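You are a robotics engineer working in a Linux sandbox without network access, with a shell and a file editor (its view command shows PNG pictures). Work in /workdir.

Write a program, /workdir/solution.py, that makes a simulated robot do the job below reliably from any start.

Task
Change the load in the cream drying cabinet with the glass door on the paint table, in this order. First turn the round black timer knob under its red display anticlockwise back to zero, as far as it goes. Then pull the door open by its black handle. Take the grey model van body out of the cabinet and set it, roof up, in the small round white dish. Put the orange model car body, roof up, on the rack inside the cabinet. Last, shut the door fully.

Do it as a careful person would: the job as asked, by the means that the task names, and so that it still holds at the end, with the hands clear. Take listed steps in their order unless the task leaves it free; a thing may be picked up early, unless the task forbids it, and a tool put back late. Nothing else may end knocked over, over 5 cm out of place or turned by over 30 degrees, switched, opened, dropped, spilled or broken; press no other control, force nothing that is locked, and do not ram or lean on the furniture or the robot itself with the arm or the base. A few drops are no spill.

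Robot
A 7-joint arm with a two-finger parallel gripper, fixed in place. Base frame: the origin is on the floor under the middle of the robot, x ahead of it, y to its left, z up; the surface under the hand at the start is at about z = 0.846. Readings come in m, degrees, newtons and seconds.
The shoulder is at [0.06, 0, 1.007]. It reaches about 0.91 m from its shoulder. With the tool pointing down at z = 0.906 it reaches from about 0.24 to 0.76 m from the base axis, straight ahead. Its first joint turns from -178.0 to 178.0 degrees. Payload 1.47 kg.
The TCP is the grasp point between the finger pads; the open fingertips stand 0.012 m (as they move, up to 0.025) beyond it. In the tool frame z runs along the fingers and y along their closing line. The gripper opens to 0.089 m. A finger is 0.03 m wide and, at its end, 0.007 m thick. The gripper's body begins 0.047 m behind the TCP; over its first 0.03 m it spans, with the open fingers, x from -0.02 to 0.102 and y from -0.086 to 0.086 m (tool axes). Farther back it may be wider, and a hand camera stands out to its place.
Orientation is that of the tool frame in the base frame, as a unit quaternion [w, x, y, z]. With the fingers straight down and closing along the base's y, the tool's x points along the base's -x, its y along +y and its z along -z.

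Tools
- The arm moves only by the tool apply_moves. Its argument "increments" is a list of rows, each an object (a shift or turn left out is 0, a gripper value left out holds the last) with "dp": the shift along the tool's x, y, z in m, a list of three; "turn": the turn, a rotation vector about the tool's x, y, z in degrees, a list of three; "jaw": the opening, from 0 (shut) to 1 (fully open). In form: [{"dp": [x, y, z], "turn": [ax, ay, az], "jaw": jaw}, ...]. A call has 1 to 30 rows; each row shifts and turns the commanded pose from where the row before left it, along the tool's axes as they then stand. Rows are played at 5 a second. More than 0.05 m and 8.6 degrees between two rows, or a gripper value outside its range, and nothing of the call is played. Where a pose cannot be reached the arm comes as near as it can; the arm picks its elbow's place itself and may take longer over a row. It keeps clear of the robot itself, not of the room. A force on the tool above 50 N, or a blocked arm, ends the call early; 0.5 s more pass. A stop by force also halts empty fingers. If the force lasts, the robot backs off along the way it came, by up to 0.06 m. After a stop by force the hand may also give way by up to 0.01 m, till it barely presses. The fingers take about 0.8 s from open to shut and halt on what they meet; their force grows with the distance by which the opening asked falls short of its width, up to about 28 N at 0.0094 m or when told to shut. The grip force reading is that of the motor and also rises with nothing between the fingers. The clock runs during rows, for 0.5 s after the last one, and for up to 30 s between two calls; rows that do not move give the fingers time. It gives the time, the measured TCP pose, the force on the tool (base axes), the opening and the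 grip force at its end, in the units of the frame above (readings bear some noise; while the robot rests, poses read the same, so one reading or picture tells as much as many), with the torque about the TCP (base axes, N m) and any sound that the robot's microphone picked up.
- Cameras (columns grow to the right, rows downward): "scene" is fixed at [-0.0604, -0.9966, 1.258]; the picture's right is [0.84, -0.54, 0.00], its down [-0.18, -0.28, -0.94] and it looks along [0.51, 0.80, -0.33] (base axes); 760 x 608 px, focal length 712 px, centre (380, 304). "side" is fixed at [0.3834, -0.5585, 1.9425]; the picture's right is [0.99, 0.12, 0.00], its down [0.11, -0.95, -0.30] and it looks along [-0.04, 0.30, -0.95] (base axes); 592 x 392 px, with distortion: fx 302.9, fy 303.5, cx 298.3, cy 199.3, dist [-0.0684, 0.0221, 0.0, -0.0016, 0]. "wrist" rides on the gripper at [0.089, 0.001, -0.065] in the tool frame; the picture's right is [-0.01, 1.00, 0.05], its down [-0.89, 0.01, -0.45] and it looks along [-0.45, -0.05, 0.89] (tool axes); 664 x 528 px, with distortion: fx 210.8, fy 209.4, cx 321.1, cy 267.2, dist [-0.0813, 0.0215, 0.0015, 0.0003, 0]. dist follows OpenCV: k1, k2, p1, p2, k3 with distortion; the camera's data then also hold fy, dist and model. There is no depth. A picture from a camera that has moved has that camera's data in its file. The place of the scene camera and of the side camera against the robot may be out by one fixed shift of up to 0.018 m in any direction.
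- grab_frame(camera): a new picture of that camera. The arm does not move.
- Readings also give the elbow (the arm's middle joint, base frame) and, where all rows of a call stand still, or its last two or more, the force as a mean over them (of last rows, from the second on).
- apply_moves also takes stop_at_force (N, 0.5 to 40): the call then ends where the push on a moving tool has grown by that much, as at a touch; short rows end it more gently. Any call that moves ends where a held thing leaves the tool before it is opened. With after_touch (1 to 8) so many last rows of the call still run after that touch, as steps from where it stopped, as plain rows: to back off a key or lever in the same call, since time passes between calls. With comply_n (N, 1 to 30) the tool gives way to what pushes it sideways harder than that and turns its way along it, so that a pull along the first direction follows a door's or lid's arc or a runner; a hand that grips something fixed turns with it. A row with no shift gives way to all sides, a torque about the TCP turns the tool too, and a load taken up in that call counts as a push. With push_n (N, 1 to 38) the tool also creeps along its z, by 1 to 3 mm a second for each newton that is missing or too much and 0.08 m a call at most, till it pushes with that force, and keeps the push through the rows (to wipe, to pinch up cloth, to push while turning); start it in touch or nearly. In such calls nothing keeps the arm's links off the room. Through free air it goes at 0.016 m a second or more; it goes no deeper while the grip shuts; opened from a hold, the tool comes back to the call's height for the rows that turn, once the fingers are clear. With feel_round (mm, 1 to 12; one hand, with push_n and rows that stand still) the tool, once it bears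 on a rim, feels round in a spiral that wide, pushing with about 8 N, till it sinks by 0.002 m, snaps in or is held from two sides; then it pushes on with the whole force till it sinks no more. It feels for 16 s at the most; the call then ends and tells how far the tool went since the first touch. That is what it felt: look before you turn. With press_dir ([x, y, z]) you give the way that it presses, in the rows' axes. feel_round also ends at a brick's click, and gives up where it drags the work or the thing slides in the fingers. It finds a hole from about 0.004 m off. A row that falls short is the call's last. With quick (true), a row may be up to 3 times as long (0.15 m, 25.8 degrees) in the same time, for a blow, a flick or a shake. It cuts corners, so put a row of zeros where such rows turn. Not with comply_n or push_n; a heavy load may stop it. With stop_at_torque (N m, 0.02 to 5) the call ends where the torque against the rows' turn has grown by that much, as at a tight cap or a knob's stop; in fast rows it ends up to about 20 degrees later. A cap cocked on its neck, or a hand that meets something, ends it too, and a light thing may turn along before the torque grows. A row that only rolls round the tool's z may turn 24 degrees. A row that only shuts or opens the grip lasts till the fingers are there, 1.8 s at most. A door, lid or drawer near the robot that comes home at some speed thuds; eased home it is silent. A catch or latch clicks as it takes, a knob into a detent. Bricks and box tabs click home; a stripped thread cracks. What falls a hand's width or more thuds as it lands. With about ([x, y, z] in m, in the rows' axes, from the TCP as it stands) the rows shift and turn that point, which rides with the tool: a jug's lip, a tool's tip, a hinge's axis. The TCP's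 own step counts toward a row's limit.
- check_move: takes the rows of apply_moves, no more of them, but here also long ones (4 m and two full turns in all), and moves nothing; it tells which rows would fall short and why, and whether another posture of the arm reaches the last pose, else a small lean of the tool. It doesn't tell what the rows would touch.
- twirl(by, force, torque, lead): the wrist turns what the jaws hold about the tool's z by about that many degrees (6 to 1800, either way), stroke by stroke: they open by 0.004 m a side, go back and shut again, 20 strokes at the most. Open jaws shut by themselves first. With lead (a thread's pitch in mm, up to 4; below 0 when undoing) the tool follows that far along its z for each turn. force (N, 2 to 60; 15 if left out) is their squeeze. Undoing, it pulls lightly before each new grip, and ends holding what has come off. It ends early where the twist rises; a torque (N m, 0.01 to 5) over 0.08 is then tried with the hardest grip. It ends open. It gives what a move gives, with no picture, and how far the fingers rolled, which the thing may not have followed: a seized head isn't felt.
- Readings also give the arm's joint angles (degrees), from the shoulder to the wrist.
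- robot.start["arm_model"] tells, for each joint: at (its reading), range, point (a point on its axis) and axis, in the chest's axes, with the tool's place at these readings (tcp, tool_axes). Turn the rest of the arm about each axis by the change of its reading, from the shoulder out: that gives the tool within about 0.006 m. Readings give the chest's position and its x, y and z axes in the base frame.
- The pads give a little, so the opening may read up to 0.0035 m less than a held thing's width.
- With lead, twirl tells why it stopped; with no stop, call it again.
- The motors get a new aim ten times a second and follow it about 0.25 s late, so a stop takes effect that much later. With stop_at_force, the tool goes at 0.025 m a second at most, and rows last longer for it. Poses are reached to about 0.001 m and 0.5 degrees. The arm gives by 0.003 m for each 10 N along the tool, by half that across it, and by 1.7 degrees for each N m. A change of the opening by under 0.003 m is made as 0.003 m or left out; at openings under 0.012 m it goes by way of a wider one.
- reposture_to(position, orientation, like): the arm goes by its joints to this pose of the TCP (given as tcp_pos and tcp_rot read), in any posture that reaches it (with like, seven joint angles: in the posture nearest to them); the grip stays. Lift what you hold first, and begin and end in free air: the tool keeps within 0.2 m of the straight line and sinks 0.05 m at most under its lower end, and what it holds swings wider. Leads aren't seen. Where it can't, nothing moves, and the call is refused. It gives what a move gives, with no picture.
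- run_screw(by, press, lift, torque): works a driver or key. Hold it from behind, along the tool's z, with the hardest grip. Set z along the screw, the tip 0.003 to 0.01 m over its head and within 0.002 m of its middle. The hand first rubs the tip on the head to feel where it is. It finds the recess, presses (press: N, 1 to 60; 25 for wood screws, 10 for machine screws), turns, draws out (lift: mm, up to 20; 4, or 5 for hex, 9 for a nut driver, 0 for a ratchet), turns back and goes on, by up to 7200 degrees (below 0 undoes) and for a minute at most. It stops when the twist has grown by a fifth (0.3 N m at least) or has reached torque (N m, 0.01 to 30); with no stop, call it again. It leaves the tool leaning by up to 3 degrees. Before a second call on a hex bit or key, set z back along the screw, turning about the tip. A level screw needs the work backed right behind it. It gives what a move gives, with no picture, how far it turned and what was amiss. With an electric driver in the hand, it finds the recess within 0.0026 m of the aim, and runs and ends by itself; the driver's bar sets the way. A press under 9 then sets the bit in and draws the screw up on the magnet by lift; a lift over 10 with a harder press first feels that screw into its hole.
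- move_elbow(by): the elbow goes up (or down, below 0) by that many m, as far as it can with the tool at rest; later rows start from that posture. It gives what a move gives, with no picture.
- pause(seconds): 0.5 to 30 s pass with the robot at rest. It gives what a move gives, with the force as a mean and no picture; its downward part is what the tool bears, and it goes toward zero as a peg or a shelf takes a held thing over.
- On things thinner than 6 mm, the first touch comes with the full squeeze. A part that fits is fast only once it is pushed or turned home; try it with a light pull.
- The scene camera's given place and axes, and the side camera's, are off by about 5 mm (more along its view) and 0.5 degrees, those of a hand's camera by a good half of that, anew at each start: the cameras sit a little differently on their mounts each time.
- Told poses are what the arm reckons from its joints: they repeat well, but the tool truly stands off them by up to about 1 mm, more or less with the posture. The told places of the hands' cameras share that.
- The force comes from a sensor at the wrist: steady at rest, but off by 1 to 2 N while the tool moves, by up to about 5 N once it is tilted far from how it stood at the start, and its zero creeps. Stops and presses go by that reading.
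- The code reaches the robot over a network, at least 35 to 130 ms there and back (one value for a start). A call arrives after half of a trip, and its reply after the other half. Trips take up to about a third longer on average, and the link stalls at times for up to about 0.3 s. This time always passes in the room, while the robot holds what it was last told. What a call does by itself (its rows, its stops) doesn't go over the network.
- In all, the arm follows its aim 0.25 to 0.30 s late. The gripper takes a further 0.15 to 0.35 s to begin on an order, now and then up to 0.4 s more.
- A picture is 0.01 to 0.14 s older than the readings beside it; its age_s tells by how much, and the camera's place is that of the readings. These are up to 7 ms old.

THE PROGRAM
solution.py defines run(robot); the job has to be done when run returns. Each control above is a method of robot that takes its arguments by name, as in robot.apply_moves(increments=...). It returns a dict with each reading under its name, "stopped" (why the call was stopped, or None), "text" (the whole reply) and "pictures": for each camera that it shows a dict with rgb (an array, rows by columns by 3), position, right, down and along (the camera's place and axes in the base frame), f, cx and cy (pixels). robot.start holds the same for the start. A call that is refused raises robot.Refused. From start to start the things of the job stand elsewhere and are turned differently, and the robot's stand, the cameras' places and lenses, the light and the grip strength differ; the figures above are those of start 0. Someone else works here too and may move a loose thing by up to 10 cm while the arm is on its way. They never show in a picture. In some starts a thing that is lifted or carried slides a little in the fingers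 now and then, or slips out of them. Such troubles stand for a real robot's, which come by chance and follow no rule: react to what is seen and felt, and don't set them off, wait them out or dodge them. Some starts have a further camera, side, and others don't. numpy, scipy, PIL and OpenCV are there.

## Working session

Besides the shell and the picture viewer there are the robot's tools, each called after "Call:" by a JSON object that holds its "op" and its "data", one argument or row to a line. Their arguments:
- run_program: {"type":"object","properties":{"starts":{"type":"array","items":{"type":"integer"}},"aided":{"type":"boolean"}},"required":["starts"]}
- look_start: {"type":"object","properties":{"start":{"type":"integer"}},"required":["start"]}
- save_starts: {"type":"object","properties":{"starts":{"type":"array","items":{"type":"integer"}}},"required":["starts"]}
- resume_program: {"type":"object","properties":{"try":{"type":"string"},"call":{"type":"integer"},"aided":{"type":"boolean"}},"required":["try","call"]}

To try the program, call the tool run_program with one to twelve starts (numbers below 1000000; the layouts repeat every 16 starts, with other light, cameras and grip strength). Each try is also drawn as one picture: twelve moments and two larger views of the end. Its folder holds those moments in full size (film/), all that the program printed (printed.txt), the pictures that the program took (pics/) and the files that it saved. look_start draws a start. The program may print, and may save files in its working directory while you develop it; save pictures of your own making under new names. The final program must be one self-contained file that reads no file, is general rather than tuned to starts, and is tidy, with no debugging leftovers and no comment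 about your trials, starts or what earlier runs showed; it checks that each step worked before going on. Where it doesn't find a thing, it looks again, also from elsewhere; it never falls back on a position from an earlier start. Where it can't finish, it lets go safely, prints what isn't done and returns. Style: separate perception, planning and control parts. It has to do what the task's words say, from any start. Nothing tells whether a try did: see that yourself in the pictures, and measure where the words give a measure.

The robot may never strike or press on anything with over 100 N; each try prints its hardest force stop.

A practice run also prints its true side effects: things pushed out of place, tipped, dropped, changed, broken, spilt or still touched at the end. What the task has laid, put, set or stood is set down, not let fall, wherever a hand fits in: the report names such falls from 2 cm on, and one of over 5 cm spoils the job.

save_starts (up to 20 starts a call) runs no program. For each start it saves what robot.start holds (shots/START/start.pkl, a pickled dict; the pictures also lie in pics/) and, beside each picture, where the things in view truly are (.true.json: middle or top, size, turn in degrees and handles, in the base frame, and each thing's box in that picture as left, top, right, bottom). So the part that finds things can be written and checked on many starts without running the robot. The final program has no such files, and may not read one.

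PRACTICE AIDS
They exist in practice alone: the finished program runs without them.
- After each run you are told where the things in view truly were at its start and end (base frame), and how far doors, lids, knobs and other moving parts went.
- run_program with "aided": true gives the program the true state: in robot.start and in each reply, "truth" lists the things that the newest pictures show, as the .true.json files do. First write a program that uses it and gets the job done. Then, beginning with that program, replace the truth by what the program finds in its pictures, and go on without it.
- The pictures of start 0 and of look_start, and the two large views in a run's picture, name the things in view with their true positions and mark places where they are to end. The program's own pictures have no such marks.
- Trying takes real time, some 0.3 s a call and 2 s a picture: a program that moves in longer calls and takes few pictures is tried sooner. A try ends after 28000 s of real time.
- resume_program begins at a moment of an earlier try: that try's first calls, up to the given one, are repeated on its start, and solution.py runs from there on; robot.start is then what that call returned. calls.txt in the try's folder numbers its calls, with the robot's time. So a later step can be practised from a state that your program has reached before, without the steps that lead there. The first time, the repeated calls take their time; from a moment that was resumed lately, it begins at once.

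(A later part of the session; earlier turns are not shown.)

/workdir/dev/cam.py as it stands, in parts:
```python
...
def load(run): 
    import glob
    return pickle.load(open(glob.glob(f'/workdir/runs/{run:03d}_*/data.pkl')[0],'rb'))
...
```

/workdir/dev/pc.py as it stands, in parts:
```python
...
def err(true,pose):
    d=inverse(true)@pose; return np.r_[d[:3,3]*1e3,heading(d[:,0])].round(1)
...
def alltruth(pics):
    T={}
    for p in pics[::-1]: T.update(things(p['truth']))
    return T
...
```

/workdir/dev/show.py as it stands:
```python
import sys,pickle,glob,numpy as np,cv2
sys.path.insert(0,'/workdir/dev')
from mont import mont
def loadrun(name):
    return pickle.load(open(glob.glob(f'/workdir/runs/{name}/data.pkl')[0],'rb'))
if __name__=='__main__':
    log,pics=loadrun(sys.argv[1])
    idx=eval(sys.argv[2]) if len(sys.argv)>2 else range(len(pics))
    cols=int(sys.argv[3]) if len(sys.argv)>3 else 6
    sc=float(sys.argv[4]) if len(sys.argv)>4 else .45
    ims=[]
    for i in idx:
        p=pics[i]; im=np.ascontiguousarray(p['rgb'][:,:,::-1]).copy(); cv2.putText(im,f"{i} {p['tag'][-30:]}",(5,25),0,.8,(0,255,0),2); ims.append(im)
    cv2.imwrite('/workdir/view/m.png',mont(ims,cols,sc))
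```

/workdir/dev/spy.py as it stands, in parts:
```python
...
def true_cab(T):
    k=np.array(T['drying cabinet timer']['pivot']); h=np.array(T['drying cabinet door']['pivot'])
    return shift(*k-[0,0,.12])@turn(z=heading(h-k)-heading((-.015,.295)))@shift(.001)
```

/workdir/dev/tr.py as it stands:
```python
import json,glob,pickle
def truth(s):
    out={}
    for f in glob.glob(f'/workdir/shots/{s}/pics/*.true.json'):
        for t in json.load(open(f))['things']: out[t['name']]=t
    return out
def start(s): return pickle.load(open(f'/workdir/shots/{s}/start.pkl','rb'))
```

```bash
cd /workdir && cat src/d_steps.py src/e_ctrl.py
```

```text
def crampedness(gap, roomy=0.015):
    return max(0.0, 1 - gap / roomy)


def pad_reach(width, tilt):
    """How far the pads reach beyond the TCP in a direction tilted from the tool's axis."""
    tilt = np.radians(tilt)
    return fingertip(width) * np.cos(tilt) + FINGER_HALF_WIDTH * abs(np.sin(tilt))


def look_options(scene, lens, eyes, target):
    """Poses that put the hand camera at one of the eyes, the target in the free part of its view."""
    blocks, options = scene.blocks(), []
    for (rank, eye), roll, lean in product(enumerate(eyes), range(0, 360, 45), (6, 19)):
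        sight = unit(target - eye)
        pose = (shift(*eye) @ aimed(heading(sight), np.degrees(np.arcsin(-sight[2])))
                @ turn(z=roll) @ turn(y=lean) @ shift(*-lens))
        if hand_clearance(blocks, [pose], JAW_TRAVEL) > 0.035:
            options.append(Option(0.2 * rank + 0.4 * (1 + pose[2, 2]), [pose], blocks))
    return options


def knob_options(scene, stroke):
    """Ways to pinch the knob and turn it back, the hand leaning away from the door."""
    options = []
    beside = door_blocks(scene.cabinet, scene.door) + [Block(scene.cabinet, (-1,) * 3, (1, 1, 0.02))]
    for roll, tilt in product(range(0, 360, 15), (-25, -15, 0, 15, 25)):
        hold = shift(-0.003 - pad_reach(2 * KNOB_RADIUS, tilt), 0,
                     fingertip(2 * KNOB_RADIUS) * np.sin(np.radians(tilt))) @ aimed(0, tilt)
        way = [scene.cabinet @ shift(z=KNOB[2]) @ turn(x=roll - angle) @ hold
               for angle in np.linspace(0, stroke, 9)]
        way = [way[0] @ shift(z=-0.07)] + way + [way[-1] @ shift(z=-0.07)]
        gap = hand_clearance(beside, way, JAW_TRAVEL)
        if gap > 0.008 and hand_clearance(scene.blocks(["knob"]), way, JAW_TRAVEL) > 0.002:
            cost = 2 * crampedness(gap, 0.025) + abs(tilt) / 100
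            options.append(Option(cost, way, scene.blocks()))
    return options


def door_options(scene, goal):
    """Ways to take the handle and swing the door from where it is to an angle."""
    options, others, leaf = [], scene.blocks(["door"]), door_blocks(scene.cabinet, scene.door)[:1]
    angles = np.linspace(scene.door, goal, int(abs(goal - scene.door) / 8) + 2)
    for (pitch, roll), skew in product(((30, 0), (45, 0), (58, 0), (70, 0), (25, 180), (38, 180)),
                                       (0, -20, 20)):
        pointing = shift(*HANDLE + (0, 0, 0.0003 * pitch)) @ turn(z=skew)
        hold = pointing @ shift(0.02 - abs(skew) * 0.0002 - pad_reach(2 * HANDLE_RADIUS, pitch))
        off = hold @ shift(-0.055, 0, 0.01)
        way = [door_frame(scene.cabinet, angle) @ place @ aimed(0, pitch) @ turn(z=roll)
               for angle, place in [(scene.door, off), *product(angles, [hold]), (goal, off)]]
        if min(hand_clearance(leaf, way[:2], JAW_HANDLE) + 0.003,
               hand_clearance(others, way, JAW_HANDLE)) > 0.005:
            options.append(Option(abs(pitch - 35) / 100 + abs(skew) / 60, way, others, goal))
    return options


@dataclass
class Grip:
    """A way to hold a shell."""
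    cost: float
    pick: np.ndarray  # the tool's pose as the jaws shut
    held: np.ndarray  # the tool's pose in the shell's frame once they have
    width: float
    opening: float


@dataclass
class Transfer:
    """A shell's move: the tool's ways to it, with it in free air and close in, and away from it."""
    grip: Grip
    target: np.ndarray
    way_in: list
    carry: list
    entry: list
    way_out: list


def pinch(width, pitch, offset, height):
    """The tool's pose against a shell's foot, with the pads' lowest corner at a height."""
    slant = np.radians(pitch)
    ahead = fingertip(width) * np.cos(slant) - FINGER_HALF_WIDTH * np.cos(slant) * np.sin(slant)
    return shift(-offset - ahead, 0, height + pad_reach(width, 90 - pitch)) @ aimed(0, pitch)


def foot(shell, pose):
    """The frame under a shell's middle, x along its length, and its width and height as it lies."""
    width, height = shell.size[1:] if face_roll(pose) % 180 == 0 else shell.size[:0:-1]
    return pose @ turn(x=-face_roll(pose)) @ shift(z=-height / 2), width, height


def flank_grips(shell, pose):
    """Grips across a shell.  A skewed one turns it square to the jaws as they shut."""
    base, width, top = foot(shell, pose)
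    heights = [height for height in (0.004, 0.011) if height < top - 0.014]
    for end, skew, pitch, offset, height in product(
            (0, 180), (0, -18, 18, -34, 34), (22, 30, 38, 41, 44, 47, 52, 65, 90),
            (0, 0.009, 0.017, 0.024), heights):
        hold = pinch(width, pitch, offset, height)
        pick = base @ turn(z=end) @ shift(-offset) @ turn(z=skew) @ shift(offset) @ hold
        yield Grip(20 * offset + abs(skew) / 20, pick, inverse(pose) @ base @ turn(z=end) @ hold,
                   width, width + 0.018 + abs(skew) * 0.0006)


def end_grips(shell, pose):
    """Grips from nose to tail, with which a shell can be rolled over."""
    for side, pitch in product((-90, 90), (22, 30, 41, 52, 60, 90, 142, 150)):
        pick = foot(shell, pose)[0] @ turn(z=side) @ pinch(shell.size[0], pitch, 0, 0.003)
        yield Grip(0.0, pick, inverse(pose) @ pick, shell.size[0], JAW_MAX)


def way_from(scene, tool, pose):
    """The tool's way from a resting shell into free air: up, or along it and out of the doorway."""
    if not scene.inside(pose):
        return [tool, scene.moved(tool, up=0.012), scene.moved(tool, up=0.05)]
    along = scene.cabinet @ turn(z=wrap(heading(pose[:, 0]) - heading(scene.cabinet[:, 0]), 90))
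    lifted = scene.moved(tool, up=0.007)
    clear = shift(*-0.055 * along[:3, 0]) @ lifted
    return [tool, lifted, clear, scene.moved(clear, scene.local(pose)[0] + 0.015)]


def way_cost(scene, shell, way, opening):
    """How cramped a way is for the hand; infinite where it would touch something."""
    if hand_clearance(scene.supports(), way, opening) < 0.0018:
        return np.inf
    gap = hand_clearance(scene.things([shell]), way[:2], opening)
    if gap > 0.003:
        gap = hand_clearance(scene.things([shell]), way, opening)
    return 1.5 * crampedness(gap, 0.012) if gap > 0.003 else np.inf


def carry_way(scene, shell, grip, leave, goal):
    """A low way, off the table's edge, on which the hand and its load touch nothing, or None."""
    load, blocks = apply(inverse(grip.held), shell_corners(shell)), scene.blocks([shell])

    def gap(way):
        tools = np.array(subdivide(way, 0.01, 5))
        return min(clearance(blocks, place_all(tools, load), 0).min(),
                   hand_clearance(blocks, way, grip.width))

    inward = TABLE_EDGE + 0.09 - scene.local(leave[-1])[0]
    if inward > 0 and gap([leave[1], scene.moved(leave[-1], -inward)]) > 0.01:
        leave = leave[:2] + [scene.moved(leave[-1], -inward)]
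    lowest = min(leave[-1][2, 3], goal[2, 3])
    for rise, back in product((0, 0.04), (0, 0.04, 0.09)):
        across = [scene.moved(pose, back, lowest + rise - pose[2, 3]) for pose in (leave[-1], goal)]
        if gap(leave[-1:] + across + [goal]) > 0.01:
            return leave[1:] + across + [goal]
    return None


def delivery_options(scene, shell, starts, targets):
    """Ways to set a shell down at one of the targets, given as (cost, pose).

    The starts are (cost, grip, the tool's way from where it holds the shell into free air)."""
    pairs, options = [], []
    for cost, grip, leave in starts:
        if len(pairs) > 150 or (len(pairs) > 20 and grip.cost > 0.8):
            break
        for extra, target in targets:
            arrive = way_from(scene, target @ grip.held, target)
            swing = np.linalg.norm(step_between(leave[0], arrive[0])[1])
            total = cost + extra + swing / 400 + way_cost(
                scene, shell, arrive, min(grip.width + JAW_RELEASE, JAW_MAX))
            if np.isfinite(total):
                pairs.append((total, grip, target, leave, arrive))
    for cost, grip, target, leave, arrive in sorted(pairs, key=lambda pair: pair[0])[:60]:
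        if (scene.inside(leave[0] @ inverse(grip.held)) and scene.inside(target)
                and np.isfinite(way_cost(scene, shell, [leave[1], arrive[1]], grip.width))):
            carry, entry = leave[1:2], arrive[1:2]
        else:
            carry, entry = carry_way(scene, shell, grip, leave, arrive[-1]), arrive[-2:0:-1]
        if carry:
            options.append(Option(cost, leave[::-1] + carry + entry + arrive, scene.blocks([shell]),
                                  Transfer(grip, target, leave[::-1], carry, entry, arrive)))
    return options


def transfer_options(scene, shell, grips, targets):
    """Ways to take a shell with one of the grips and move it to one of the targets."""
    pose = scene.shells[shell]

    def starts():
        for grip in sorted(grips(shell, pose), key=lambda grip: grip.cost):
            leave = way_from(scene, grip.pick, pose)
            if hand_clearance([shell_block(shell, pose)], leave, grip.opening) > 0:
                cost = grip.cost + way_cost(scene, shell, leave, grip.opening)
                if np.isfinite(cost):
                    yield cost, grip, leave

    def elsewhere(target):
        return (np.linalg.norm((target - pose)[:3, 3]) > 0.02
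                or abs(target[:3, 0] @ pose[:3, 0]) < 0.95 or target[2, :3] @ pose[2, :3] < 0.99)

    return delivery_options(scene, shell, starts(), [pair for pair in targets if elsewhere(pair[1])])


def drag_options(scene, shell):
    """Ways to set the shut fingertips on a shell and draw it to where there is more room."""
    pose, options = scene.shells[shell], []
    x, y, _ = scene.local(pose)
    goal = (0.065, np.clip(y, 0.125, 0.2)) if scene.inside(pose) else (-0.17, 0.1)
    slide = scene.cabinet[:3, :2] @ np.clip(np.subtract(goal, (x, y)), -0.06, 0.06)
    if np.linalg.norm(slide) < 0.015:
        return []
    (base, _, top), blocks = foot(shell, pose), scene.blocks([shell])
    corners = np.array(list(product((-0.015, 0.015), (-0.007, 0.007), [fingertip(0)])))
    pitches = (10, 18, 26) if scene.inside(pose) else (50, 70)
    for offset, azimuth, pitch, roll in product((-0.012, 0.004), range(-36, 37, 12), pitches,
                                                range(0, 360, 30)):
        axes = aimed(heading(scene.cabinet[:, 0]) + azimuth, pitch) @ turn(z=roll)
        heights = apply(axes, corners)[:, 2]
        lowest = corners[heights < heights.min() + 1e-4].mean(axis=0)
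        touch = shift(*apply(base, (offset, 0, top))) @ axes @ shift(*-lowest)
        if hand_clearance(blocks, [touch], 0) < 0.003:
            continue
        way_in = way_from(scene, touch, pose)[::-1]
        way = way_in + way_from(scene, shift(*slide) @ touch, shift(*slide) @ pose)
        gap = min(hand_clearance(blocks, way, 0), hand_clearance(blocks, way[:1], JAW_TRAVEL))
        if gap > 0.003:
            options.append(Option(crampedness(gap, 0.012), way, blocks, (way_in, slide)))
    return options


def dish_targets(scene, shell):
    return [(0.0, resting(shell, scene.dish, 0, 0, DISH_FLOOR, yaw)) for yaw in range(0, 360, 20)]


def rack_targets(scene, shell, depths=(0.09, 0.08, 0.07)):
    return [(0.15 * rank, resting(shell, scene.cabinet, depth, RACK_MIDDLE - 0.01, RACK_TOP, yaw))
            for (rank, depth), yaw in product(enumerate(depths), (0, 180))]


def table_targets(scene, shell, rolls):
    """Free places on the table; best are those in front of the doorway and in line with it."""
    places = [(x, y) for y, x in product((0.13, 0.05, -0.05, -0.15), (-0.15, -0.21)) if clearance(
        scene.things([shell]), apply(scene.cabinet, [(x, y, 0.015)]), 0.065) > 0]
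    return [(0.1 * rank + abs(wrap(yaw, 180)) / 60, resting(shell, scene.cabinet, x, y, 0, yaw, roll))
            for (rank, (x, y)), yaw, roll in product(enumerate(places[:3]), range(0, 360, 45), rolls)]


def next_moves(scene, shell, goals):
    """Ways to get a shell nearer to its goals, one kind after another, the most direct first."""
    pose, move = scene.shells[shell], partial(transfer_options, scene, shell)
    roll, inside = face_roll(pose), scene.inside(pose)
    if roll:
        yield move(end_grips, table_targets(scene, shell, (90, -90) if abs(roll) == 180 else [0]))
    else:
        yield move(flank_grips, goals)
        if inside != scene.inside(goals[0][1]):
            yield move(flank_grips, rack_targets(scene, shell, (0.04, 0.033, 0.027)))
    if inside:
        yield drag_options(scene, shell)
    for grips in (flank_grips, end_grips):
        yield move(grips, table_targets(scene, shell, [roll]))
    if not inside:
        yield drag_options(scene, shell)


def stands_in_dish(scene, shell):
    pose = scene.shells[shell]
    corners = apply(inverse(scene.dish) @ pose, shell_corners(shell))
    return pose[2, 2] > 0.99 and np.hypot(*corners[:, :2].T).max() < DISH_RADIUS


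def stands_on_rack(scene, shell):
    pose = scene.shells[shell]
    corners = apply(inverse(scene.cabinet) @ pose, shell_corners(shell))
    return pose[2, 2] > 0.99 and scene.inside(pose) and corners[:, 0].min() > RACK_FRONT + 0.01


# =============================================================================
# Control
# =============================================================================

class Arm:
    """The robot's controls in terms of poses, and its latest readings."""

    def __init__(self, robot, chain):
        self.robot, self.chain = robot, chain
        self.reading = robot.start
        self.aim = self.pose  # the commanded pose, from which the next rows count
        self.clicks = 0

    @property
    def pose(self):
        pose = shift(*self.reading["tcp_pos"])
        pose[:3, :3] = Rotation.from_quat(np.roll(self.reading["tcp_rot"], -1)).as_matrix()
        return pose

    @property
    def posture(self):
        return np.radians(self.reading["joint angles"])

    @property
    def opening(self):
        return self.reading["grip_width"]

    @property
    def squeezing(self):
        return self.reading["finger_force"] > 5

    def play(self, rows, **options):
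        """Play one call's rows; tells whether all of them ran in full."""
        self.reading = self.robot.apply_moves(increments=rows, **options)
        whole = not self.reading["stopped"] and "out of reach" not in self.reading["text"]
        self.clicks += "click" in str(self.reading.get("heard"))
        for row in rows:
            self.aim = self.aim @ shift(*row.get("dp", ())) @ turn(*row.get("turn", ()))
        if not whole or "comply_n" in options:
            self.aim = self.pose
        return whole

    def move(self, way, speed=0.15, spin=35, **options):
        """Go through poses at a speed in m/s and degrees/s; tells whether nothing stopped it."""
        poses = subdivide([self.aim] + list(way), speed / 5, spin / 5)
        steps = [step_between(start, end) for start, end in zip(poses, poses[1:])]
        rows = [{"dp": move.tolist(), "turn": angle.tolist()} for move, angle in steps
                if np.linalg.norm(move) > 1e-6 or np.linalg.norm(angle) > 1e-4]
        return all(self.play(rows[first:first + 30], **options) for first in range(0, len(rows), 30))

    def set_jaws(self, opening):
        if self.squeezing or abs(opening - self.opening) > 0.003:
            self.play([{"jaw": float(np.clip(opening / JAW_MAX, 0, 1))}, {}, {}])

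    def holds(self, width):
        return width - 0.007 < self.opening < width + 0.006

    def rest(self):
        """Come to rest in free air, and count the next rows from where the tool then is."""
        self.reading = self.robot.pause(seconds=0.5)
        self.aim = self.pose

    def take_posture(self, posture, like=None):
        """Go by the joints to a posture; tells whether the robot did."""
        pose = self.chain.forward(posture[None])[0][0]
        try:
            self.reading = self.robot.reposture_to(
                position=pose[:3, 3].tolist(),
                orientation=np.roll(Rotation.from_matrix(pose[:3, :3]).as_quat(), 1).tolist(),
                like=np.degrees(posture if like is None else like).tolist())
        except self.robot.Refused:
            return False
        self.aim = self.pose if self.reading["stopped"] else pose
        return not self.reading["stopped"]


class Pilot:
    """Brings the empty hand through free air to where a step begins."""

    def __init__(self, arm, planner, scene):
        self.arm, self.planner, self.scene = arm, planner, scene

    def reach(self, options):
        """Go to the beginning of the best option and give it, or None if none can be done."""
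        arm, failed = self.arm, []
        arm.set_jaws(JAW_TRAVEL)
        for _ in range(6):
            choice = self.planner.choose(self.scene, arm.aim, arm.posture, options, failed)
            if choice is None:
                return None
            option, approach = choice
            if approach.posture is not None and not self.change_posture(option, approach):
                failed.append(approach.posture)
            elif arm.move(approach.way):
                return option
            else:
                option.cost += 0.5
                self.withdraw()
        return None

    def return_to(self, option):
        """Go back to the beginning of an option, if the hand has left; tells whether it is there."""
        near = np.linalg.norm(step_between(self.arm.aim, option.way[0])[0]) < 0.005
        return near or self.reach([option]) is not None

    def change_posture(self, option, approach):
        """Rise to a perch and take the approach's posture; tells whether the way is then open."""
        arm, planner, blocks = self.arm, self.planner, self.scene.blocks()
        self.rise()
        legs = planner.route(arm.posture, approach.posture, blocks)
        if legs is None or not all(arm.take_posture(leg) for leg in legs):
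            return False
        like = approach.posture
        for _ in range(3):
            cost, there = planner.follow(arm.posture[None], approach.way, blocks)
            if np.isfinite(cost[0] + planner.follow(there, option.way, option.blocks)[0][0]):
                return True
            like = like + approach.posture - arm.posture
            if not arm.take_posture(approach.posture, like):
                break
        return False

    def rise(self):
        """Go up above everything, if the arm's posture allows it."""
        for way in self.planner.ascents(self.scene, self.arm.aim):
            if self.planner.can_follow(self.arm.posture, way, self.scene.blocks()):
                self.arm.move(way[1:])
                return

    def withdraw(self):
        """Back the hand out of wherever it has stopped, by the roomiest short way."""
        arm, scene, pose = self.arm, self.scene, self.arm.aim
        ways = [[scene.moved(pose, up=0.05)], [pose @ shift(z=-0.05)], [scene.moved(pose, 0.04, 0.01)]]
        depth, _, height = scene.local(pose)
        if depth > -0.07 and height > RACK_TOP:
            ways = [[scene.moved(pose, up=up), scene.moved(pose, depth + 0.1, up)] for up in (0.005, 0)]
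        room = [hand_clearance(scene.blocks(list(scene.shells)),
                               subdivide([pose] + way, 0.01, 5)[2:], arm.opening) for way in ways]
        arm.move(ways[int(np.argmax(np.minimum(room, 0.004)))], speed=0.06)
```

```bash
cd /workdir && cat src/f_job.py; cat dev/spy.py dev/wrap.py dev/pc.py dev/ed.py dev/sm.py
```

```text
class Scout:
    """Takes the hand camera to where it sees what is asked for, and enters that in the scene.

    Places are given in the cabinet's frame."""

    RACK = (0.1, RACK_MIDDLE)
    TABLE = ((-0.16, 0.1), (-0.18, -0.1), (-0.2, -0.28), (-0.3, 0.28))

    def __init__(self, robot, pilot):
        self.robot, self.pilot, self.arm, self.scene = robot, pilot, pilot.arm, pilot.scene
        self.lens = apply(inverse(self.arm.pose), robot.start["pictures"]["wrist"]["position"])
        self.mount = np.eye(4)
        self.doubted = np.zeros(3)

    def picture(self, camera):
        return self.robot.grab_frame(camera=camera)["pictures"][camera]

    def glance(self):
        """A view from the hand camera where it is, without the gripper."""
        self.arm.rest()
        view, balls = View(self.picture("wrist"), self.mount), hand_balls(self.arm.opening)
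        balls = balls[(np.abs(balls[:, 0]) < 0.03) & (balls[:, 2] > -0.1)]
        view.mask(apply(self.arm.pose, balls[:, :3]), balls[:, 3])
        return view

    def look(self, target, *stations):
        """Views of a target, one from each station (a choice of eyes) that the arm can reach."""
        place = partial(apply, self.scene.cabinet)
        return [self.glance() for eyes in stations
                if self.pilot.reach(look_options(self.scene, self.lens, place(eyes), place(target)))]

    def look_at(self, place, rise):
        """Views of a place on the rack or on the table from two sides."""
        if place[0] > 0:
            return self.look((0.08, RACK_MIDDLE, 0.1), *(
                [(x - rise, y, 0.19 + rise) for x in (-0.15, -0.19, -0.23)] for y in (0.08, 0.2)))
        return self.look((*place, 0.01), *(
            [(place[0] + 0.095 * np.cos(angle), place[1] + 0.095 * np.sin(angle), height + rise)
             for height in (0.19, 0.26, 0.35) for angle in np.radians([120 * side, 150 * side])]
            for side in (1, -1)))

    def guess_cabinet(self):
        """The cabinet's rough pose from any camera; the hand rolls to look round if need be."""
        fixed = [camera for camera in self.robot.start["pictures"] if camera != "wrist"]
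        roll = 60 * np.copysign(1, self.arm.posture[6])
        for _ in range(4):
            views = [View(self.picture(camera)) for camera in fixed] + [self.glance()]
            find = best_find(map(search_cabinet, views), 0)
            if find:
                return find.pose
            self.arm.move([self.arm.aim @ shift(z=-0.02) @ turn(z=roll)])
        raise Trouble("the cabinet isn't in sight")

    def locate_cabinet(self):
        scene, middle = self.scene, (0, 0.08, 0.13)
        scene.cabinet = self.guess_cabinet()
        for side in (0, -0.08, 0.08, -0.04):
            views = self.look(middle, [(-0.3, 0.1 + side, 0.38), (-0.24, 0.1 + side, 0.4)])
            find = best_find(map(search_cabinet, views), 0)
            if not find:
                continue
            door = search_door(views, find.pose, -2, 110)[1]
            scene.cabinet, scene.door = fit_cabinet(views, find.pose, door)[:2]
            views += self.look(middle, [(-0.27, 0.22 + side, 0.22), (-0.3, 0.2 + side, 0.3)],
                               [(-0.19, side - 0.07, 0.19), (-0.22, side - 0.08, 0.25)])
            scene.cabinet, scene.door, mount, quality = fit_cabinet(views, scene.cabinet, scene.door)
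            if len(views) == 3 and quality > 0.5:
                self.mount = mount
                return
        raise Trouble("the cabinet can't be made out")

    def survey(self):
        """Find the dish and the car, so that the hand keeps off them."""
        scene, spots = self.scene, self.scene.spots(self.TABLE[0], 1.0)
        views = [view for y in (0.1, -0.2)
                 for view in self.look((-0.18, y, 0), [(-0.25, y, 0.38), (-0.2, y / 2, 0.42)])]
        if not self.note_dish(views, spots):
            self.locate_dish()
        car = views and search_shell(views, scene.cabinet, spots, CAR)
        if car:
            scene.shells[CAR] = car.pose

    def note_dish(self, views, spots):
        """Enter the dish's place if the views show it; tells whether they do."""
        find = views and search_dish(views, self.scene.cabinet, spots)
        if find:
            self.scene.dish = find.pose
        return bool(find)

    def search_round(self, last, places):
        """Views with their places: where a thing last was, elsewhere, then all from farther off."""
        first = [] if last is None else [self.scene.local(last)[:2]]
        for place, rise in [*product(first, (0, 0.04)),
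                            *((place, rise) for rise in (0, 0.04) for place in places)]:
            views = self.look_at(place, rise)
            if views:
                yield views, place

    def locate_dish(self):
        for views, place in self.search_round(self.scene.dish, self.TABLE):
            if self.note_dish(views, self.scene.spots(place, 0.2)):
                return
        raise Trouble("the dish isn't in sight")

    def locate_shell(self, shell):
        scene = self.scene
        for views, place in self.search_round(scene.shells.get(shell), (self.RACK, *self.TABLE)):
            if place[0] <= 0:
                self.note_dish(views, scene.spots(place, 0.2))
            find = search_shell(views, scene.cabinet, scene.spots(place, 0.15), shell)
            if find:
                scene.shells[shell] = find.pose
                return
        raise Trouble(f"the {shell.name} isn't in sight")

    def locate_door(self):
        """Measure the door's angle from where the hand is, or else from above."""
        scene = self.scene
        rating, angle = search_door([self.glance()], scene.cabinet,
                                    max(-2, scene.door - 20), scene.door + 20)
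        for y in (0.05, 0.15):
            views = self.look((-0.1, 0.15, 0.13), [(-0.3, y, 0.4)]) if rating < 0.45 else []
            if views:
                rating, angle = search_door(views, scene.cabinet, -2, 120)
        if rating < 0.45:
            raise Trouble("the door can't be made out")
        scene.door = angle

    def knob_setting(self):
        """Read the knob from where the hand is, or else from in front of it."""
        setting = read_knob(self.glance(), self.scene.cabinet)
        for y in (0, -0.06):
            eyes = [(-0.2, y, 0.17), (-0.23, y, 0.24)]
            for view in self.look(KNOB, eyes) if setting is None else []:
                setting = read_knob(view, self.scene.cabinet)
        if setting is None:
            raise Trouble("the knob's mark can't be made out")
        return setting

    def still_there(self, shell):
        """Check a shell's place from close by, unless it was doubted there and found there again."""
        pose = self.scene.shells[shell]
        if (np.linalg.norm(pose[:3, 3] - self.doubted) < 0.005
                or shell_in_place(self.glance(), self.scene.cabinet, shell, pose)):
            return True
        self.doubted = pose[:3, 3]
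        return False

    def dish_moved(self):
        """Look at the dish from where the hand is; tells whether it stands somewhere else now."""
        scene = self.scene
        find = search_dish([self.glance()], scene.cabinet, scene.spots(scene.local(scene.dish), 0.13))
        if not find or np.linalg.norm((find.pose - scene.dish)[:3, 3]) < 0.008:
            return False
        scene.dish = find.pose
        return True


# =============================================================================
# The job
# =============================================================================

class Job:
    DOOR_OPEN, DOOR_ENOUGH = 92, 80
    TOUCH = 4.0  # N

    def __init__(self, robot):
        chain = Chain(robot.start)
        self.scene, self.arm, self.planner = Scene(), Arm(robot, chain), Planner(chain)
        self.pilot = Pilot(self.arm, self.planner, self.scene)
        self.scout = Scout(robot, self.pilot)
        self.loaded = False

    # ---- the timer

    def zero_timer(self):
        arm, scene = self.arm, self.scene
        for _ in range(8):
            option = self.first_reached(knob_options(scene, stroke) for stroke in (72, 40, 25))
            if option is None:
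                raise Trouble("the hand can't get at the knob")
            before = self.scout.knob_setting()
            if not self.pilot.return_to(option):
                continue
            at_stop = False
            if arm.move(option.way[1:2], stop_at_force=8):
                arm.set_jaws(0)
                if arm.holds(2 * KNOB_RADIUS):
                    at_stop = self.turn_knob(option.way[1], option.way[-2], before)
                arm.set_jaws(JAW_TRAVEL)
            arm.move([arm.aim @ shift(z=-0.07)], speed=0.1)
            if at_stop and abs(self.scout.knob_setting()) < 7:
                return
        raise Trouble("the knob doesn't come to its stop at zero")

    def turn_knob(self, start, end, setting):
        """Turn the held knob back, slowly near zero; tells whether it came to its stop.

        There the twist either ends the turn, or the pads slip on the knob."""
        arm, axis = self.arm, self.scene.cabinet @ shift(z=KNOB[2])

        def turned(pose):
            return np.linalg.norm(step_between(start, pose)[1])

        def twist(goal, spin, torque):
            angles = np.linspace(turned(arm.aim), min(goal, turned(end)), 6)[1:]
            return arm.move([axis @ turn(x=-angle) @ inverse(axis) @ start for angle in angles],
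                            spin=spin, stop_at_torque=torque)

        if setting > 10:
            twist(setting - 8, 14, 0.6)
        for _ in range(8):
            reached = turned(arm.pose)
            if twist(setting + 10, 5, 0.35):
                return turned(arm.pose) > setting + 7
            if turned(arm.pose) < reached + 2:
                return True
        return False

    # ---- the door

    def open_door(self):
        for _ in range(6):
            if self.scene.door > self.DOOR_ENOUGH:
                return
            self.swing_door([goal for goal in (self.DOOR_OPEN, 84, 65, 45, 30)
                             if goal > self.scene.door + 3])
        raise Trouble("the door doesn't open")

    def shut_door(self):
        for _ in range(6):
            home = self.swing_door([0] + [goal for goal in (25, 45, 65) if goal < self.scene.door - 5])
            if home and self.scene.door < 1.3:
                return
        raise Trouble("the door doesn't shut")

    def swing_door(self, goals):
        """Swing the door by its handle to the first of some angles that the arm can do.

        Tells whether it was pressed home."""
        arm, scene, home = self.arm, self.scene, False
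        option = self.first_reached(door_options(scene, goal) for goal in goals)
        if option is None:
            raise Trouble("the hand can't get at the door's handle")
        expected = scene.door
        self.scout.locate_door()
        if abs(scene.door - expected) > 4 or not self.pilot.return_to(option):
            return False
        hold = inverse(door_frame(scene.cabinet, expected)) @ option.way[1]
        arm.set_jaws(JAW_HANDLE)
        if arm.move([door_frame(scene.cabinet, scene.door) @ hold], stop_at_force=self.TOUCH):
            arm.set_jaws(0)
            if arm.holds(2 * HANDLE_RADIUS + 0.003):
                home = self.lead_handle(hold, option.details)
            arm.set_jaws(JAW_HANDLE)
        arm.move([arm.aim @ inverse(option.way[1]) @ option.way[0]], speed=0.08)
        self.scout.locate_door()
        return home

    def lead_handle(self, hold, goal):
        """Lead the held handle round the hinge; at zero, ease the door home till its catch takes."""
        arm, scene, home = self.arm, self.scene, False
        clicks, shut = arm.clicks, door_frame(scene.cabinet, 0)

        def angle():
            return wrap(heading(hold[:, 3]) - heading(apply(inverse(shut), arm.pose[:3, 3])))

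        def arc(end):
            angles = np.linspace(angle(), end, int(abs(end - angle()) / 3) + 2)[1:]
            return [door_frame(scene.cabinet, step) @ hold for step in angles]

        near = goal == 0 and angle() < 4
        if (near or arm.move(arc(max(goal, 4)), speed=0.07, comply_n=8)) and goal == 0:
            for force in (15, 26, 38):
                home = not arm.move(arc(-5), speed=0.008, stop_at_force=force)
                if arm.clicks > clicks or not home:
                    break
        scene.door = max(0.0, angle())
        return home

    # ---- the shells

    def unload_van(self):
        self.bring(VAN, dish_targets, stands_in_dish)

    def load_car(self):
        self.bring(CAR, rack_targets, stands_on_rack)

    def first_reached(self, kinds):
        """Go to the beginning of an option of the first kind that has one, and give it."""
        return next(filter(None, map(self.pilot.reach, kinds)), None)

    def bring(self, shell, goals, has_arrived):
        """Look at a shell and move it on, again and again till it is seen to stand at its goal."""
        for _ in range(12):
            self.scout.locate_shell(shell)
            if has_arrived(self.scene, shell):
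                return
            option = self.first_reached(next_moves(self.scene, shell, goals(self.scene, shell)))
            if option is None:
                raise Trouble(f"the hand can't get at the {shell.name}")
            if not isinstance(option.details, Transfer):
                self.drag(*option.details)
            elif self.pick(shell, option.details):
                self.deliver(shell, option.details, goals)
        raise Trouble(f"the {shell.name} doesn't get to its place")

    def pick(self, shell, plan):
        """Take hold of a shell, unless it is no longer where it was seen."""
        arm = self.arm
        arm.set_jaws(plan.grip.opening)
        if (arm.move(plan.way_in[:-2], stop_at_force=self.TOUCH) and self.scout.still_there(shell)
                and arm.move(plan.way_in[-2:], speed=0.025, stop_at_force=self.TOUCH)
                and self.scout.still_there(shell)):
            arm.set_jaws(0)
            self.loaded = arm.holds(plan.grip.width)
        if not self.loaded:
            arm.set_jaws(plan.grip.opening)
            self.pilot.withdraw()
        return self.loaded

    def deliver(self, shell, plan, goals):
        """Carry the held shell to its target and set it down; on the table if the way is barred."""
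        arm, scene = self.arm, self.scene
        for _ in range(4):
            carried = arm.move(plan.carry, speed=0.08, spin=30)
            moved = carried and not scene.inside(plan.target) and self.scout.dish_moved()
            if carried and not moved and self.set_down(shell, plan):
                return
            arm.rest()
            self.loaded = arm.holds(plan.grip.width)
            if not self.loaded:
                break
            targets = table_targets(scene, shell, [face_roll(plan.target)])
            if moved:
                targets = goals(scene, shell) + [(cost + 2, pose) for cost, pose in targets]
            else:
                self.pilot.withdraw()
            other = self.replan(shell, plan.grip, targets)
            if other is None:
                break
            plan = other
        pose = arm.pose @ inverse(plan.grip.held)
        scene.shells[shell] = pose if scene.inside(pose) else shift(z=-scene.local(pose)[2]) @ pose
        self.let_go()

    def replan(self, shell, grip, targets):
        """A Transfer of the held shell from where the hand is, or None."""
        arm = self.arm
        for option in delivery_options(self.scene, shell, [(0, grip, [arm.aim] * 2)], targets):
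            if self.planner.can_follow(arm.posture, option.way, option.blocks):
                return option.details
        return None

    def set_down(self, shell, plan):
        """Feel the held shell down onto its target and leave it; tells whether it got there."""
        arm, scene, goal = self.arm, self.scene, plan.way_out[0]
        if not arm.move(plan.entry, speed=0.025, stop_at_force=self.TOUCH):
            return False
        for force in (3, 6):
            if arm.pose[2, 3] > goal[2, 3] + 0.002:
                arm.move([scene.moved(goal, up=-0.004)], speed=0.005, stop_at_force=force)
        scene.shells[shell], self.loaded = plan.target, False
        arm.set_jaws(plan.grip.width + JAW_RELEASE)
        arm.move(plan.way_out[1:], speed=0.06)
        return True

    def drag(self, way_in, slide):
        """Feel for a shell's top with the shut fingers and draw it along under them."""
        arm, scene = self.arm, self.scene
        arm.set_jaws(0)
        if (arm.move(way_in[:-1], stop_at_force=self.TOUCH)
                and not arm.move([scene.moved(way_in[-1], up=-0.004)], speed=0.004, stop_at_force=3)):
            pressed = scene.moved(arm.aim, up=-0.0007)
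            arm.move([pressed, shift(*slide) @ pressed], speed=0.025, stop_at_force=10)
        self.pilot.withdraw()

    def let_go(self):
        """Lower a held shell till it touches something, open the jaws and back off."""
        arm = self.arm
        if self.loaded:
            height = self.scene.local(arm.aim)[2]
            arm.move([self.scene.moved(arm.aim, up=-height)], speed=0.01, stop_at_force=self.TOUCH)
        self.loaded = False
        arm.set_jaws(max(arm.opening + JAW_RELEASE, JAW_HANDLE))
        self.pilot.withdraw()


def run(robot):
    job = Job(robot)
    steps = [("find the cabinet", job.scout.locate_cabinet),
             ("look over the table", job.scout.survey),
             ("turn the timer to zero", job.zero_timer),
             ("open the door", job.open_door),
             ("set the van in the dish", job.unload_van),
             ("put the car on the rack", job.load_car),
             ("see that the van is still in the dish", job.unload_van),
             ("shut the door", job.shut_door)]
    for number, (_, step) in enumerate(steps):
        try:
            step()
        except (Trouble, robot.Refused) as trouble:
            print(f"Stopped: {trouble}. Not done: {', '.join(name for name, _ in steps[number:])}.")
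            if job.arm.squeezing:
                job.let_go()
            break
    if job.scene.cabinet is not None:
        job.pilot.rise()

import pickle, time
class Spy:
    def __init__(s,r,quiet=False): s.r=r; s.start=r.start; s.Refused=r.Refused; s.log=[]; s.pics=[]; s.last=r.start; s.tag=''; s.n=0; s.quiet=quiet
    def __getattr__(s,name):
        def f(**k):
            s.n+=1
            try: L=getattr(s.r,name)(**k)
            except s.r.Refused as e: print(f'  #{s.n}',name,'REFUSED',np.round(s.last['joint angles']),np.round(k.get('like',0)),str(e)[:30]); raise
            if name=='grab_frame':
                d=dict(L['pictures'][k['camera']]); d.update(cam=k['camera'],tag=s.tag,n=s.n,truth=L.get('truth'),reading={a:b for a,b in s.last.items() if a not in('pictures','truth')}); s.pics.append(d)
            elif 'tcp_pos' in L:
                s.last=L; s.log.append((name,k,{a:b for a,b in L.items() if a!='pictures'}))
                std=('stopped','text','t','tcp_pos','tcp_rot','contact_force','ft_torque','grip_width','finger_force','joint angles','elbow','chest position','chest axes','truth','pictures',"joints allow a turn about the tool's z of")
                if L['stopped'] or 'heard' in L or 'out of reach' in L['text']: print(f'  #{s.n}',(L['stopped'] or '')[:70],L.get('heard',''),'OUT OF REACH'*('out of reach' in L['text']))
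                print(f'  #{s.n}',name[:5],L['t'],L['tcp_pos'],'q',[round(x) for x in L['joint angles']],'F',L['contact_force'],'T',L['ft_torque'],'w',L['grip_width'],L['finger_force'],L['stopped'] or '',{a:b for a,b in L.items() if a not in std} or '', 'dq %.1f'%np.abs(np.array(k['like'])-L['joint angles']).max() if 'like' in k else '',file=open('calls.log','a'))
            return L
        return f
    def save(s): pickle.dump((s.log,s.pics),open('data.pkl','wb')); pickle.dump(s.start,open('start.pkl','wb'))
def things(t): return {x['name']:x for x in (t if isinstance(t,list) else t['things'])}
def true_cab(T):
    k=np.array(T['drying cabinet timer']['pivot']); h=np.array(T['drying cabinet door']['pivot'])
    return shift(*k-[0,0,.12])@turn(z=heading(h-k)-heading((-.015,.295)))@shift(.001)


NAMES={VAN:'primed van body shell',CAR:'wagon body shell'}
import sys
_T={}; _S=[]
def _wrap(cls,name,after=None,before=None):
    f=getattr(cls,name)
    def g(self,*a):
        if before: print(name.upper(),before(self,*a))
        _S.append(name); _R.tag='/'.join(_S)
        try: r=f(self,*a)
        finally: _S.pop(); _R.tag='/'.join(_S)
        if _R.pics and _R.pics[-1]['truth']:
            for p in _R.pics[-3:]: _T.update(things(p['truth']))
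        if after: print(name,'p%d'%(len(_R.pics)-1),after(self,r,*a))
        return r
    setattr(cls,name,g)
def _sh(s,sh):
    p=s.scene.shells[sh]; o=f'{sh.name} {s.scene.local(p).round(3)} yaw {wrap(heading(p[:,0])-heading(s.scene.cabinet[:,0])):.0f} roll {face_roll(p)} up {p[2,2]:.2f}'
    t=_T.get(NAMES[sh])
    if t: o+=f' ERR {(s.scene.cabinet[:3,:3].T@(p[:3,3]-t["centre"])*1e3).round(1)} {wrap(heading(p[:,0])-t["yaw"]):.0f} tilt {t["tilt"]}'
    return o
def _now(n): return _T.get('drying cabinet '+n,{}).get('now')
def _cab(s):
    if not _T: return s.scene.cabinet[:3,3].round(4)
    d=inverse(true_cab(_T))@s.scene.cabinet; return f'ERR {np.r_[d[:3,3]*1e3,heading(d[:,0])].round(1)}'
_wrap(Scout,'locate_cabinet',lambda s,r:(pickle.dump((s.scene.cabinet,s.mount),open('cab.pkl','wb')),f'{_cab(s)} door {s.scene.door:.1f} {_now("door")}')[1])
_wrap(Scout,'survey',lambda s,r:f'dish {s.scene.local(s.scene.dish).round(3)} '+(_sh(s,CAR) if CAR in s.scene.shells else 'NO CAR'))
_wrap(Scout,'locate_shell',lambda s,r,sh:_sh(s,sh))
_wrap(Scout,'still_there',lambda s,r,sh:f'{r} '+_sh(s,sh).partition('ERR')[2])
_wrap(Scout,'locate_door',lambda s,r:f'{s.scene.door:.1f} {_now("door")}')
_wrap(Scout,'knob_setting',lambda s,r:f'{r} {_now("timer")}')
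_wrap(Scout,'dish_moved',lambda s,r:r)
_wrap(Job,'turn_knob',lambda s,r,*a:r)
_wrap(Job,'lead_handle',lambda s,r,*a:f'{r} {s.scene.door:.1f}')
_wrap(Job,'pick',lambda s,r,*a:r,lambda s,sh,p:f'#{_R.n} {sh.name} pitch {np.degrees(np.arcsin(min(1,-p.grip.pick[2,2]))):.0f} w {p.grip.width} cost {p.grip.cost:.2f} to {s.scene.local(p.target).round(3)}')
_wrap(Job,'set_down',lambda s,r,*a:r)
_wrap(Job,'drag',None,lambda s,w,sl:sl.round(3))
_wrap(Job,'let_go',None,lambda s:s.loaded)
_wrap(Job,'replan',lambda s,r,*a:r and s.scene.local(r.target).round(3))
_ss=search_shell
def search_shell(*a):
    r=_ss(*a); print('   rating',r and round(r.rating,2),len(a[0])); return r
_fc=fit_cabinet
def fit_cabinet(*a):
    r=_fc(*a); print('   quality',round(r[3],2),len(a[0])); return r
_reach=Pilot.reach
def reach(s,o):
    t=time.process_time(); r=_reach(s,o); t=time.process_time()-t
    if r is None or t>8: print('   reach',r is not None,len(o),'%.0fs'%t)
    return r
Pilot.reach=reach
_run=run
def run(robot):
    global _R
    _R=R=Spy(robot,True); t=time.process_time()
    out=sys.stdout; sys.stdout=open('out.log','w',buffering=1)
    try: _run(R)
    finally: R.save(); sys.stdout=out; print(*[l for l in open('out.log') if l.startswith('Stopped')],end=''); print('cpu',round(time.process_time()-t),'pics',len(R.pics))
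import sys,time,glob,pickle
sys.path.insert(0,'/workdir/dev')
for f in sorted(glob.glob('/workdir/src/[abcd]*.py'))+['/workdir/dev/spy.py']: exec(compile(open(f).read(),f,'exec'))
from show import loadrun,mont
import tr
def rpose(r):
    P=shift(*r['tcp_pos']); P[:3,:3]=Rotation.from_quat(np.roll(r['tcp_rot'],-1)).as_matrix(); return P
def mkview(p,mount=np.eye(4),r=None):
    if p.get('cam','wrist')!='wrist': return View(p)
    r=r or p['reading']; v=View(p,mount); b=hand_balls(r['grip_width']); b=b[(np.abs(b[:,0])<.03)&(b[:,2]>-.1)]
    v.mask(apply(rpose(r),b[:,:3]),b[:,3]); return v
def err(true,pose):
    d=inverse(true)@pose; return np.r_[d[:3,3]*1e3,heading(d[:,0])].round(1)
def draw(v,items,scale=1,im=None):
    im=cv2.resize(np.clip(v.rgb[:,:,::-1]*(0.6+0.4*v.free[...,None])*220/np.percentile(v.rgb,97),0,255).astype(np.uint8),None,fx=scale,fy=scale,interpolation=cv2.INTER_CUBIC)
    for o,pose,blocks in items:
        px,vec,f=(x[0] for x in traces(v,o,pose[None])); f&=v.sees(apply(pose,o[:,0]),blocks)
        for a,b in zip(px[f],vec[f]):
            cv2.line(im,tuple(((a-b*.2+.5)*scale*16-8).astype(int)),tuple(((a+b*.2+.5)*scale*16-8).astype(int)),(0,255,0),1,cv2.LINE_AA,4)
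    return im
def alltruth(pics):
    T={}
    for p in pics[::-1]: T.update(things(p['truth']))
    return T
RUNS=[d.split('/')[-1] for d in sorted(glob.glob('/workdir/runs/00[67]_*'))]
def edit(p,*pairs):
    p='/workdir/src/'+p; s=open(p).read()
    for pr in pairs:
        if len(pr)==2:
            assert s.count(pr[0])==1,(p,pr[0],s.count(pr[0])); s=s.replace(*pr)
        else:
            a=s.index(pr[0]); b=s.index(pr[1],a) if pr[1] else len(s); s=s[:a]+pr[2]+s[b:]
    open(p,'w').write(s)
import sys,glob,re
for d in sorted(glob.glob(f'/workdir/runs/{sys.argv[1]}_*')):
    o=[]
    for l in open(d+'/out.log'):
        w=l.split()
        if 'REFUSED' in l: o.append('R')
        elif l.startswith('locate_cabinet') and 'ERR' in l: o.append(re.sub(r'\s+',' ',l[l.index('['):l.index(']')+1]))
        elif l.startswith('PICK'): o.append(f'{w[2]}{w[4]}'+('E' if float(w[6])>.05 else ''))
        elif l.startswith('still_there') and w[2]=='False':
            m=re.search(r'\[(.*?)\]',l); o.append('moved'+(str(round(max(abs(float(x)) for x in m.group(1).split()))) if m else ''))
        elif 'left the tool' in l: o.append('SLIP')
        elif 'OUT OF REACH' in l: o.append('OOR')
        elif 'blocked' in l or 'thud' in l or '50 N' in l: o.append('<'+l.strip()[:70]+'>')
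        elif l.startswith(('DRAG','Stopped','replan')) or (w[0]=='set_down' and w[2]=='False') or (w[0]=='dish_moved' and w[2]=='True'): o.append('<'+l.strip()[:60]+'>')
        elif w[0]=='rating' and (w[1]=='None' or float(w[1])<.5 or w[2]!='2'): o.append('r'+w[1]+'/'+w[2])
        elif w[0]=='quality' and float(w[1])<.6: o.append('q'+w[1])
        elif w[0]=='turn_knob': o.append('k')
        elif w[0]=='lead_handle': o.append('d')
        elif w[0]=='reach' and w[1]=='True': o.append(w[3])
        elif w[0]=='locate_shell':
            m=re.search(r'ERR \[(.*?)\]',l)
            if 'roll 0 up 1.00' not in l or (m and max(abs(float(x)) for x in m.group(1).split())>3.5): o.append('<'+re.sub(r'\s+',' ',l.strip()[13:])+'>')
    print(d.split('start')[1],*o)
```

```bash
cd /workdir && cat dev/p17.py; echo ----; cat dev/p18.py; echo ----; cat runs/014_start212/out.log
```

```text
from pc import *
def L(r): return (loadrun(r)[1],*pickle.load(open(f'../runs/{r}/cab.pkl','rb')))
if __name__=='__main__':
    pics,cab,m=L('014_start212'); ims=[]
    for i in (11,12,13):
        v=mkview(pics[i],m); r,a=search_door([v],cab,60,115); print(i,r,a,search_door([v],cab,93,95)); ims.append(draw(v,[(DOOR_OUTLINE,door_frame(cab,94),cabinet_blocks(cab))]))
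    pics,cab,m=L('014_start211')
    for i in (17,18):
        v=mkview(pics[i],m); ims.append(draw(v,[(shell_outline(VAN),resting(VAN,cab,-.343,-.156,0,90,180),[])]))
    cv2.imwrite('../view/m.png',mont(ims,3))
----
from p17 import *
np.set_printoptions(linewidth=200,suppress=True)
for d in sorted(glob.glob('../runs/01[34]_*')):
    r=d.split('/')[-1]; pics,cab,m=L(r); T=alltruth(pics); tc=true_cab(T); D=T['drying cabinet door']
    print(r[-3:],apply(inverse(tc),D['pivot']).round(4),D['size'],T['drying cabinet']['size'],T['primed van body shell']['size'],T['wagon body shell']['size'],T['decal dish']['size'],(m[:3,3]*1e3).round(1),step_between(np.eye(4),m)[1].round(2),round(pics[-1]['f']),pics[-1]['rgb'].shape[:2],np.round(pics[-1].get('dist',0),3))
print(D)
pics,cab,m=L('014_start212'); T=alltruth(pics); print(T['drying cabinet door'])
for i in (10,11,12): print({k:v for k,v in pics[i].items() if k not in('rgb','truth','reading','right','down','along')},apply(inverse(rpose(pics[i]['reading'])),pics[i]['position']).round(4))
----
   quality 0.84 1
   quality 0.78 3
locate_cabinet p5 ERR [ 2.   0.6  0.3 -0.5] door -0.0 0.0
   rating 0.66 2
survey p7 dish [-0.179 -0.24   0.   ] car [-0.287  0.067  0.009] yaw -165 roll 0 up 1.00 ERR [ 2.4  0.3 -0.2] -0 tilt 0
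knob_setting p8 58.0 60.0
  #27  click 
  #28  click 
turn_knob p8 True
knob_setting p9 2.0 0.0
locate_door p10 -0.8 0.0
lead_handle p10 False 91.5
locate_door p12 1.0 94.0
locate_door p14 1.0 94.0
locate_door p16 1.0 94.0
locate_door p18 1.0 94.0
locate_door p20 1.0 94.0
locate_door p22 1.2 94.0
locate_door p24 0.9 94.0
locate_door p26 1.1 94.0
locate_door p28 1.0 94.0
locate_door p30 0.8 94.0
locate_door p32 1.1 94.0
Stopped: the door doesn't open. Not done: open the door, set the van in the dish, put the car on the rack, see that the van is still in the dish, shut the door.
```

```bash
cd /workdir && export OMP_NUM_THREADS=1 && python - <<'E'
import sys; sys.path.insert(0,'dev')
from pc import *
for d in sorted(glob.glob('runs/01[34]_*')):
    log,pics=pickle.load(open(d+'/data.pkl','rb')); cab,mount=pickle.load(open(d+'/cab.pkl','rb'))
    T=alltruth(pics); tc=true_cab(T)
    print(d, err(tc,cab), 'mount',(mount[:3,3]*1e3).round(1),Rotation.from_matrix(mount[:3,:3]).as_rotvec(degrees=True).round(2), 'f',pics[-1]['f'],pics[-1].get('fy'),pics[-1].get('dist'),pics[-1]['rgb'].shape, pics[-1].get('model'))
    k=np.array(T['drying cabinet timer']['pivot']); h=np.array(T['drying cabinet door']['pivot'])
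    print('   ',T['drying cabinet'].get('size'),np.linalg.norm((h-k)[:2]).round(4),[T[n].get('size') for n in ('primed van body shell','wagon body shell') if n in T])
print(T['drying cabinet door'],T['drying cabinet timer'])
E
```

```text
runs/013_start108 [-1.3  0.2  1.3  0. ] mount [-0.1 -2.8 -2.3] [-0.31 -0.27  0.18] f 201.2 201.8 [-0.0608  0.018   0.0002  0.0016  0.    ] (528, 664, 3) radial
    [0.34, 0.22, 0.235] 0.2951 [[0.073, 0.03, 0.028], [0.08, 0.029, 0.019]]
runs/013_start109 [-1.5 -0.6  0.1 -0.4] mount [-0.6 -2.7  5.2] [ 0.32 -0.03 -0.19] f 224.3 223.9 [-0.1235  0.0283 -0.0009 -0.0006  0.    ] (528, 664, 3) radial
    [0.34, 0.22, 0.235] 0.2948 [[0.073, 0.03, 0.028], [0.08, 0.029, 0.019]]
runs/014_start208 [-0.3  0.4  0.4 -0.3] mount [-0.2 -5.8 -0.9] [0.16 0.05 0.04] f 222.5 222.5 [-0.0934  0.0249 -0.0004 -0.0011  0.    ] (528, 664, 3) radial
    [0.34, 0.22, 0.235] 0.2954 [[0.073, 0.03, 0.028], [0.08, 0.029, 0.019]]
runs/014_start209 [-0.4 -0.7  1.3 -0. ] mount [-0.7 -0.9  1. ] [ 0.17 -0.01 -0.13] f 207.7 207.3 [-0.0854  0.0226  0.001  -0.0009  0.    ] (528, 664, 3) radial
    [0.34, 0.22, 0.235] 0.2952 [[0.073, 0.03, 0.028], [0.08, 0.029, 0.019]]
runs/014_start211 [-0.7 -0.1 -0.1 -0.1] mount [0.5 0.7 5.2] [ 0.09  0.11 -0.02] f 231.4 231.1 [-0.0632  0.0293  0.0017  0.0003  0.    ] (528, 664, 3) radial
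    [0.34, 0.22, 0.235] 0.2956 [[0.073, 0.03, 0.028], [0.08, 0.029, 0.019]]
runs/014_start212 [ 2.   0.6  0.3 -0.5] mount [-0.1 -2.8  2.9] [ 0.47 -0.39 -0.27] f 223.0 223.6 [-0.1189  0.0283  0.0002  0.0014  0.    ] (528, 664, 3) radial
    [0.34, 0.22, 0.235] 0.2955 [[0.073, 0.03, 0.028], [0.08, 0.029, 0.019]]
runs/014_start214 [-0.8  0.3 -0.  -0.2] mount [-2.4 -1.9 -3.4] [0.3  0.02 0.01] f 207.0 206.9 [-0.0853  0.0205  0.0008  0.0002  0.    ] (528, 664, 3) radial
    [0.34, 0.22, 0.235] 0.296 [[0.073, 0.03, 0.028], [0.08, 0.029, 0.019]]
runs/014_start218 [-0.9 -0.  -0.1 -0.3] mount [-1.2 -3.8  3.8] [ 0.3  -0.08 -0.09] f 203.8 204.4 [-0.0774  0.0151  0.0004  0.0007  0.    ] (528, 664, 3) radial
    [0.34, 0.22, 0.235] 0.2954 [[0.073, 0.03, 0.028], [0.08, 0.029, 0.019]]
{'name': 'drying cabinet door', 'centre': [0.627, 0.072, 0.967], 'handles': [[0.602, -0.035, 0.967]], 'moves': 'turns', 'axis': [0.0, 0.0, -1.0], 'pivot': [0.608, 0.199, 0.942], 'now': 0.0, 'shut_open': [0.0, 110.0]} {'name': 'drying cabinet timer', 'centre': [0.644, -0.094, 0.962], 'handles': [[0.641, -0.094, 0.962]], 'moves': 'turns', 'axis': [1.0, 0.1, 0.0], 'pivot': [0.653, -0.093, 0.962], 'now': 60.0, 'shut_open': [0.0, 100.0]}
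```

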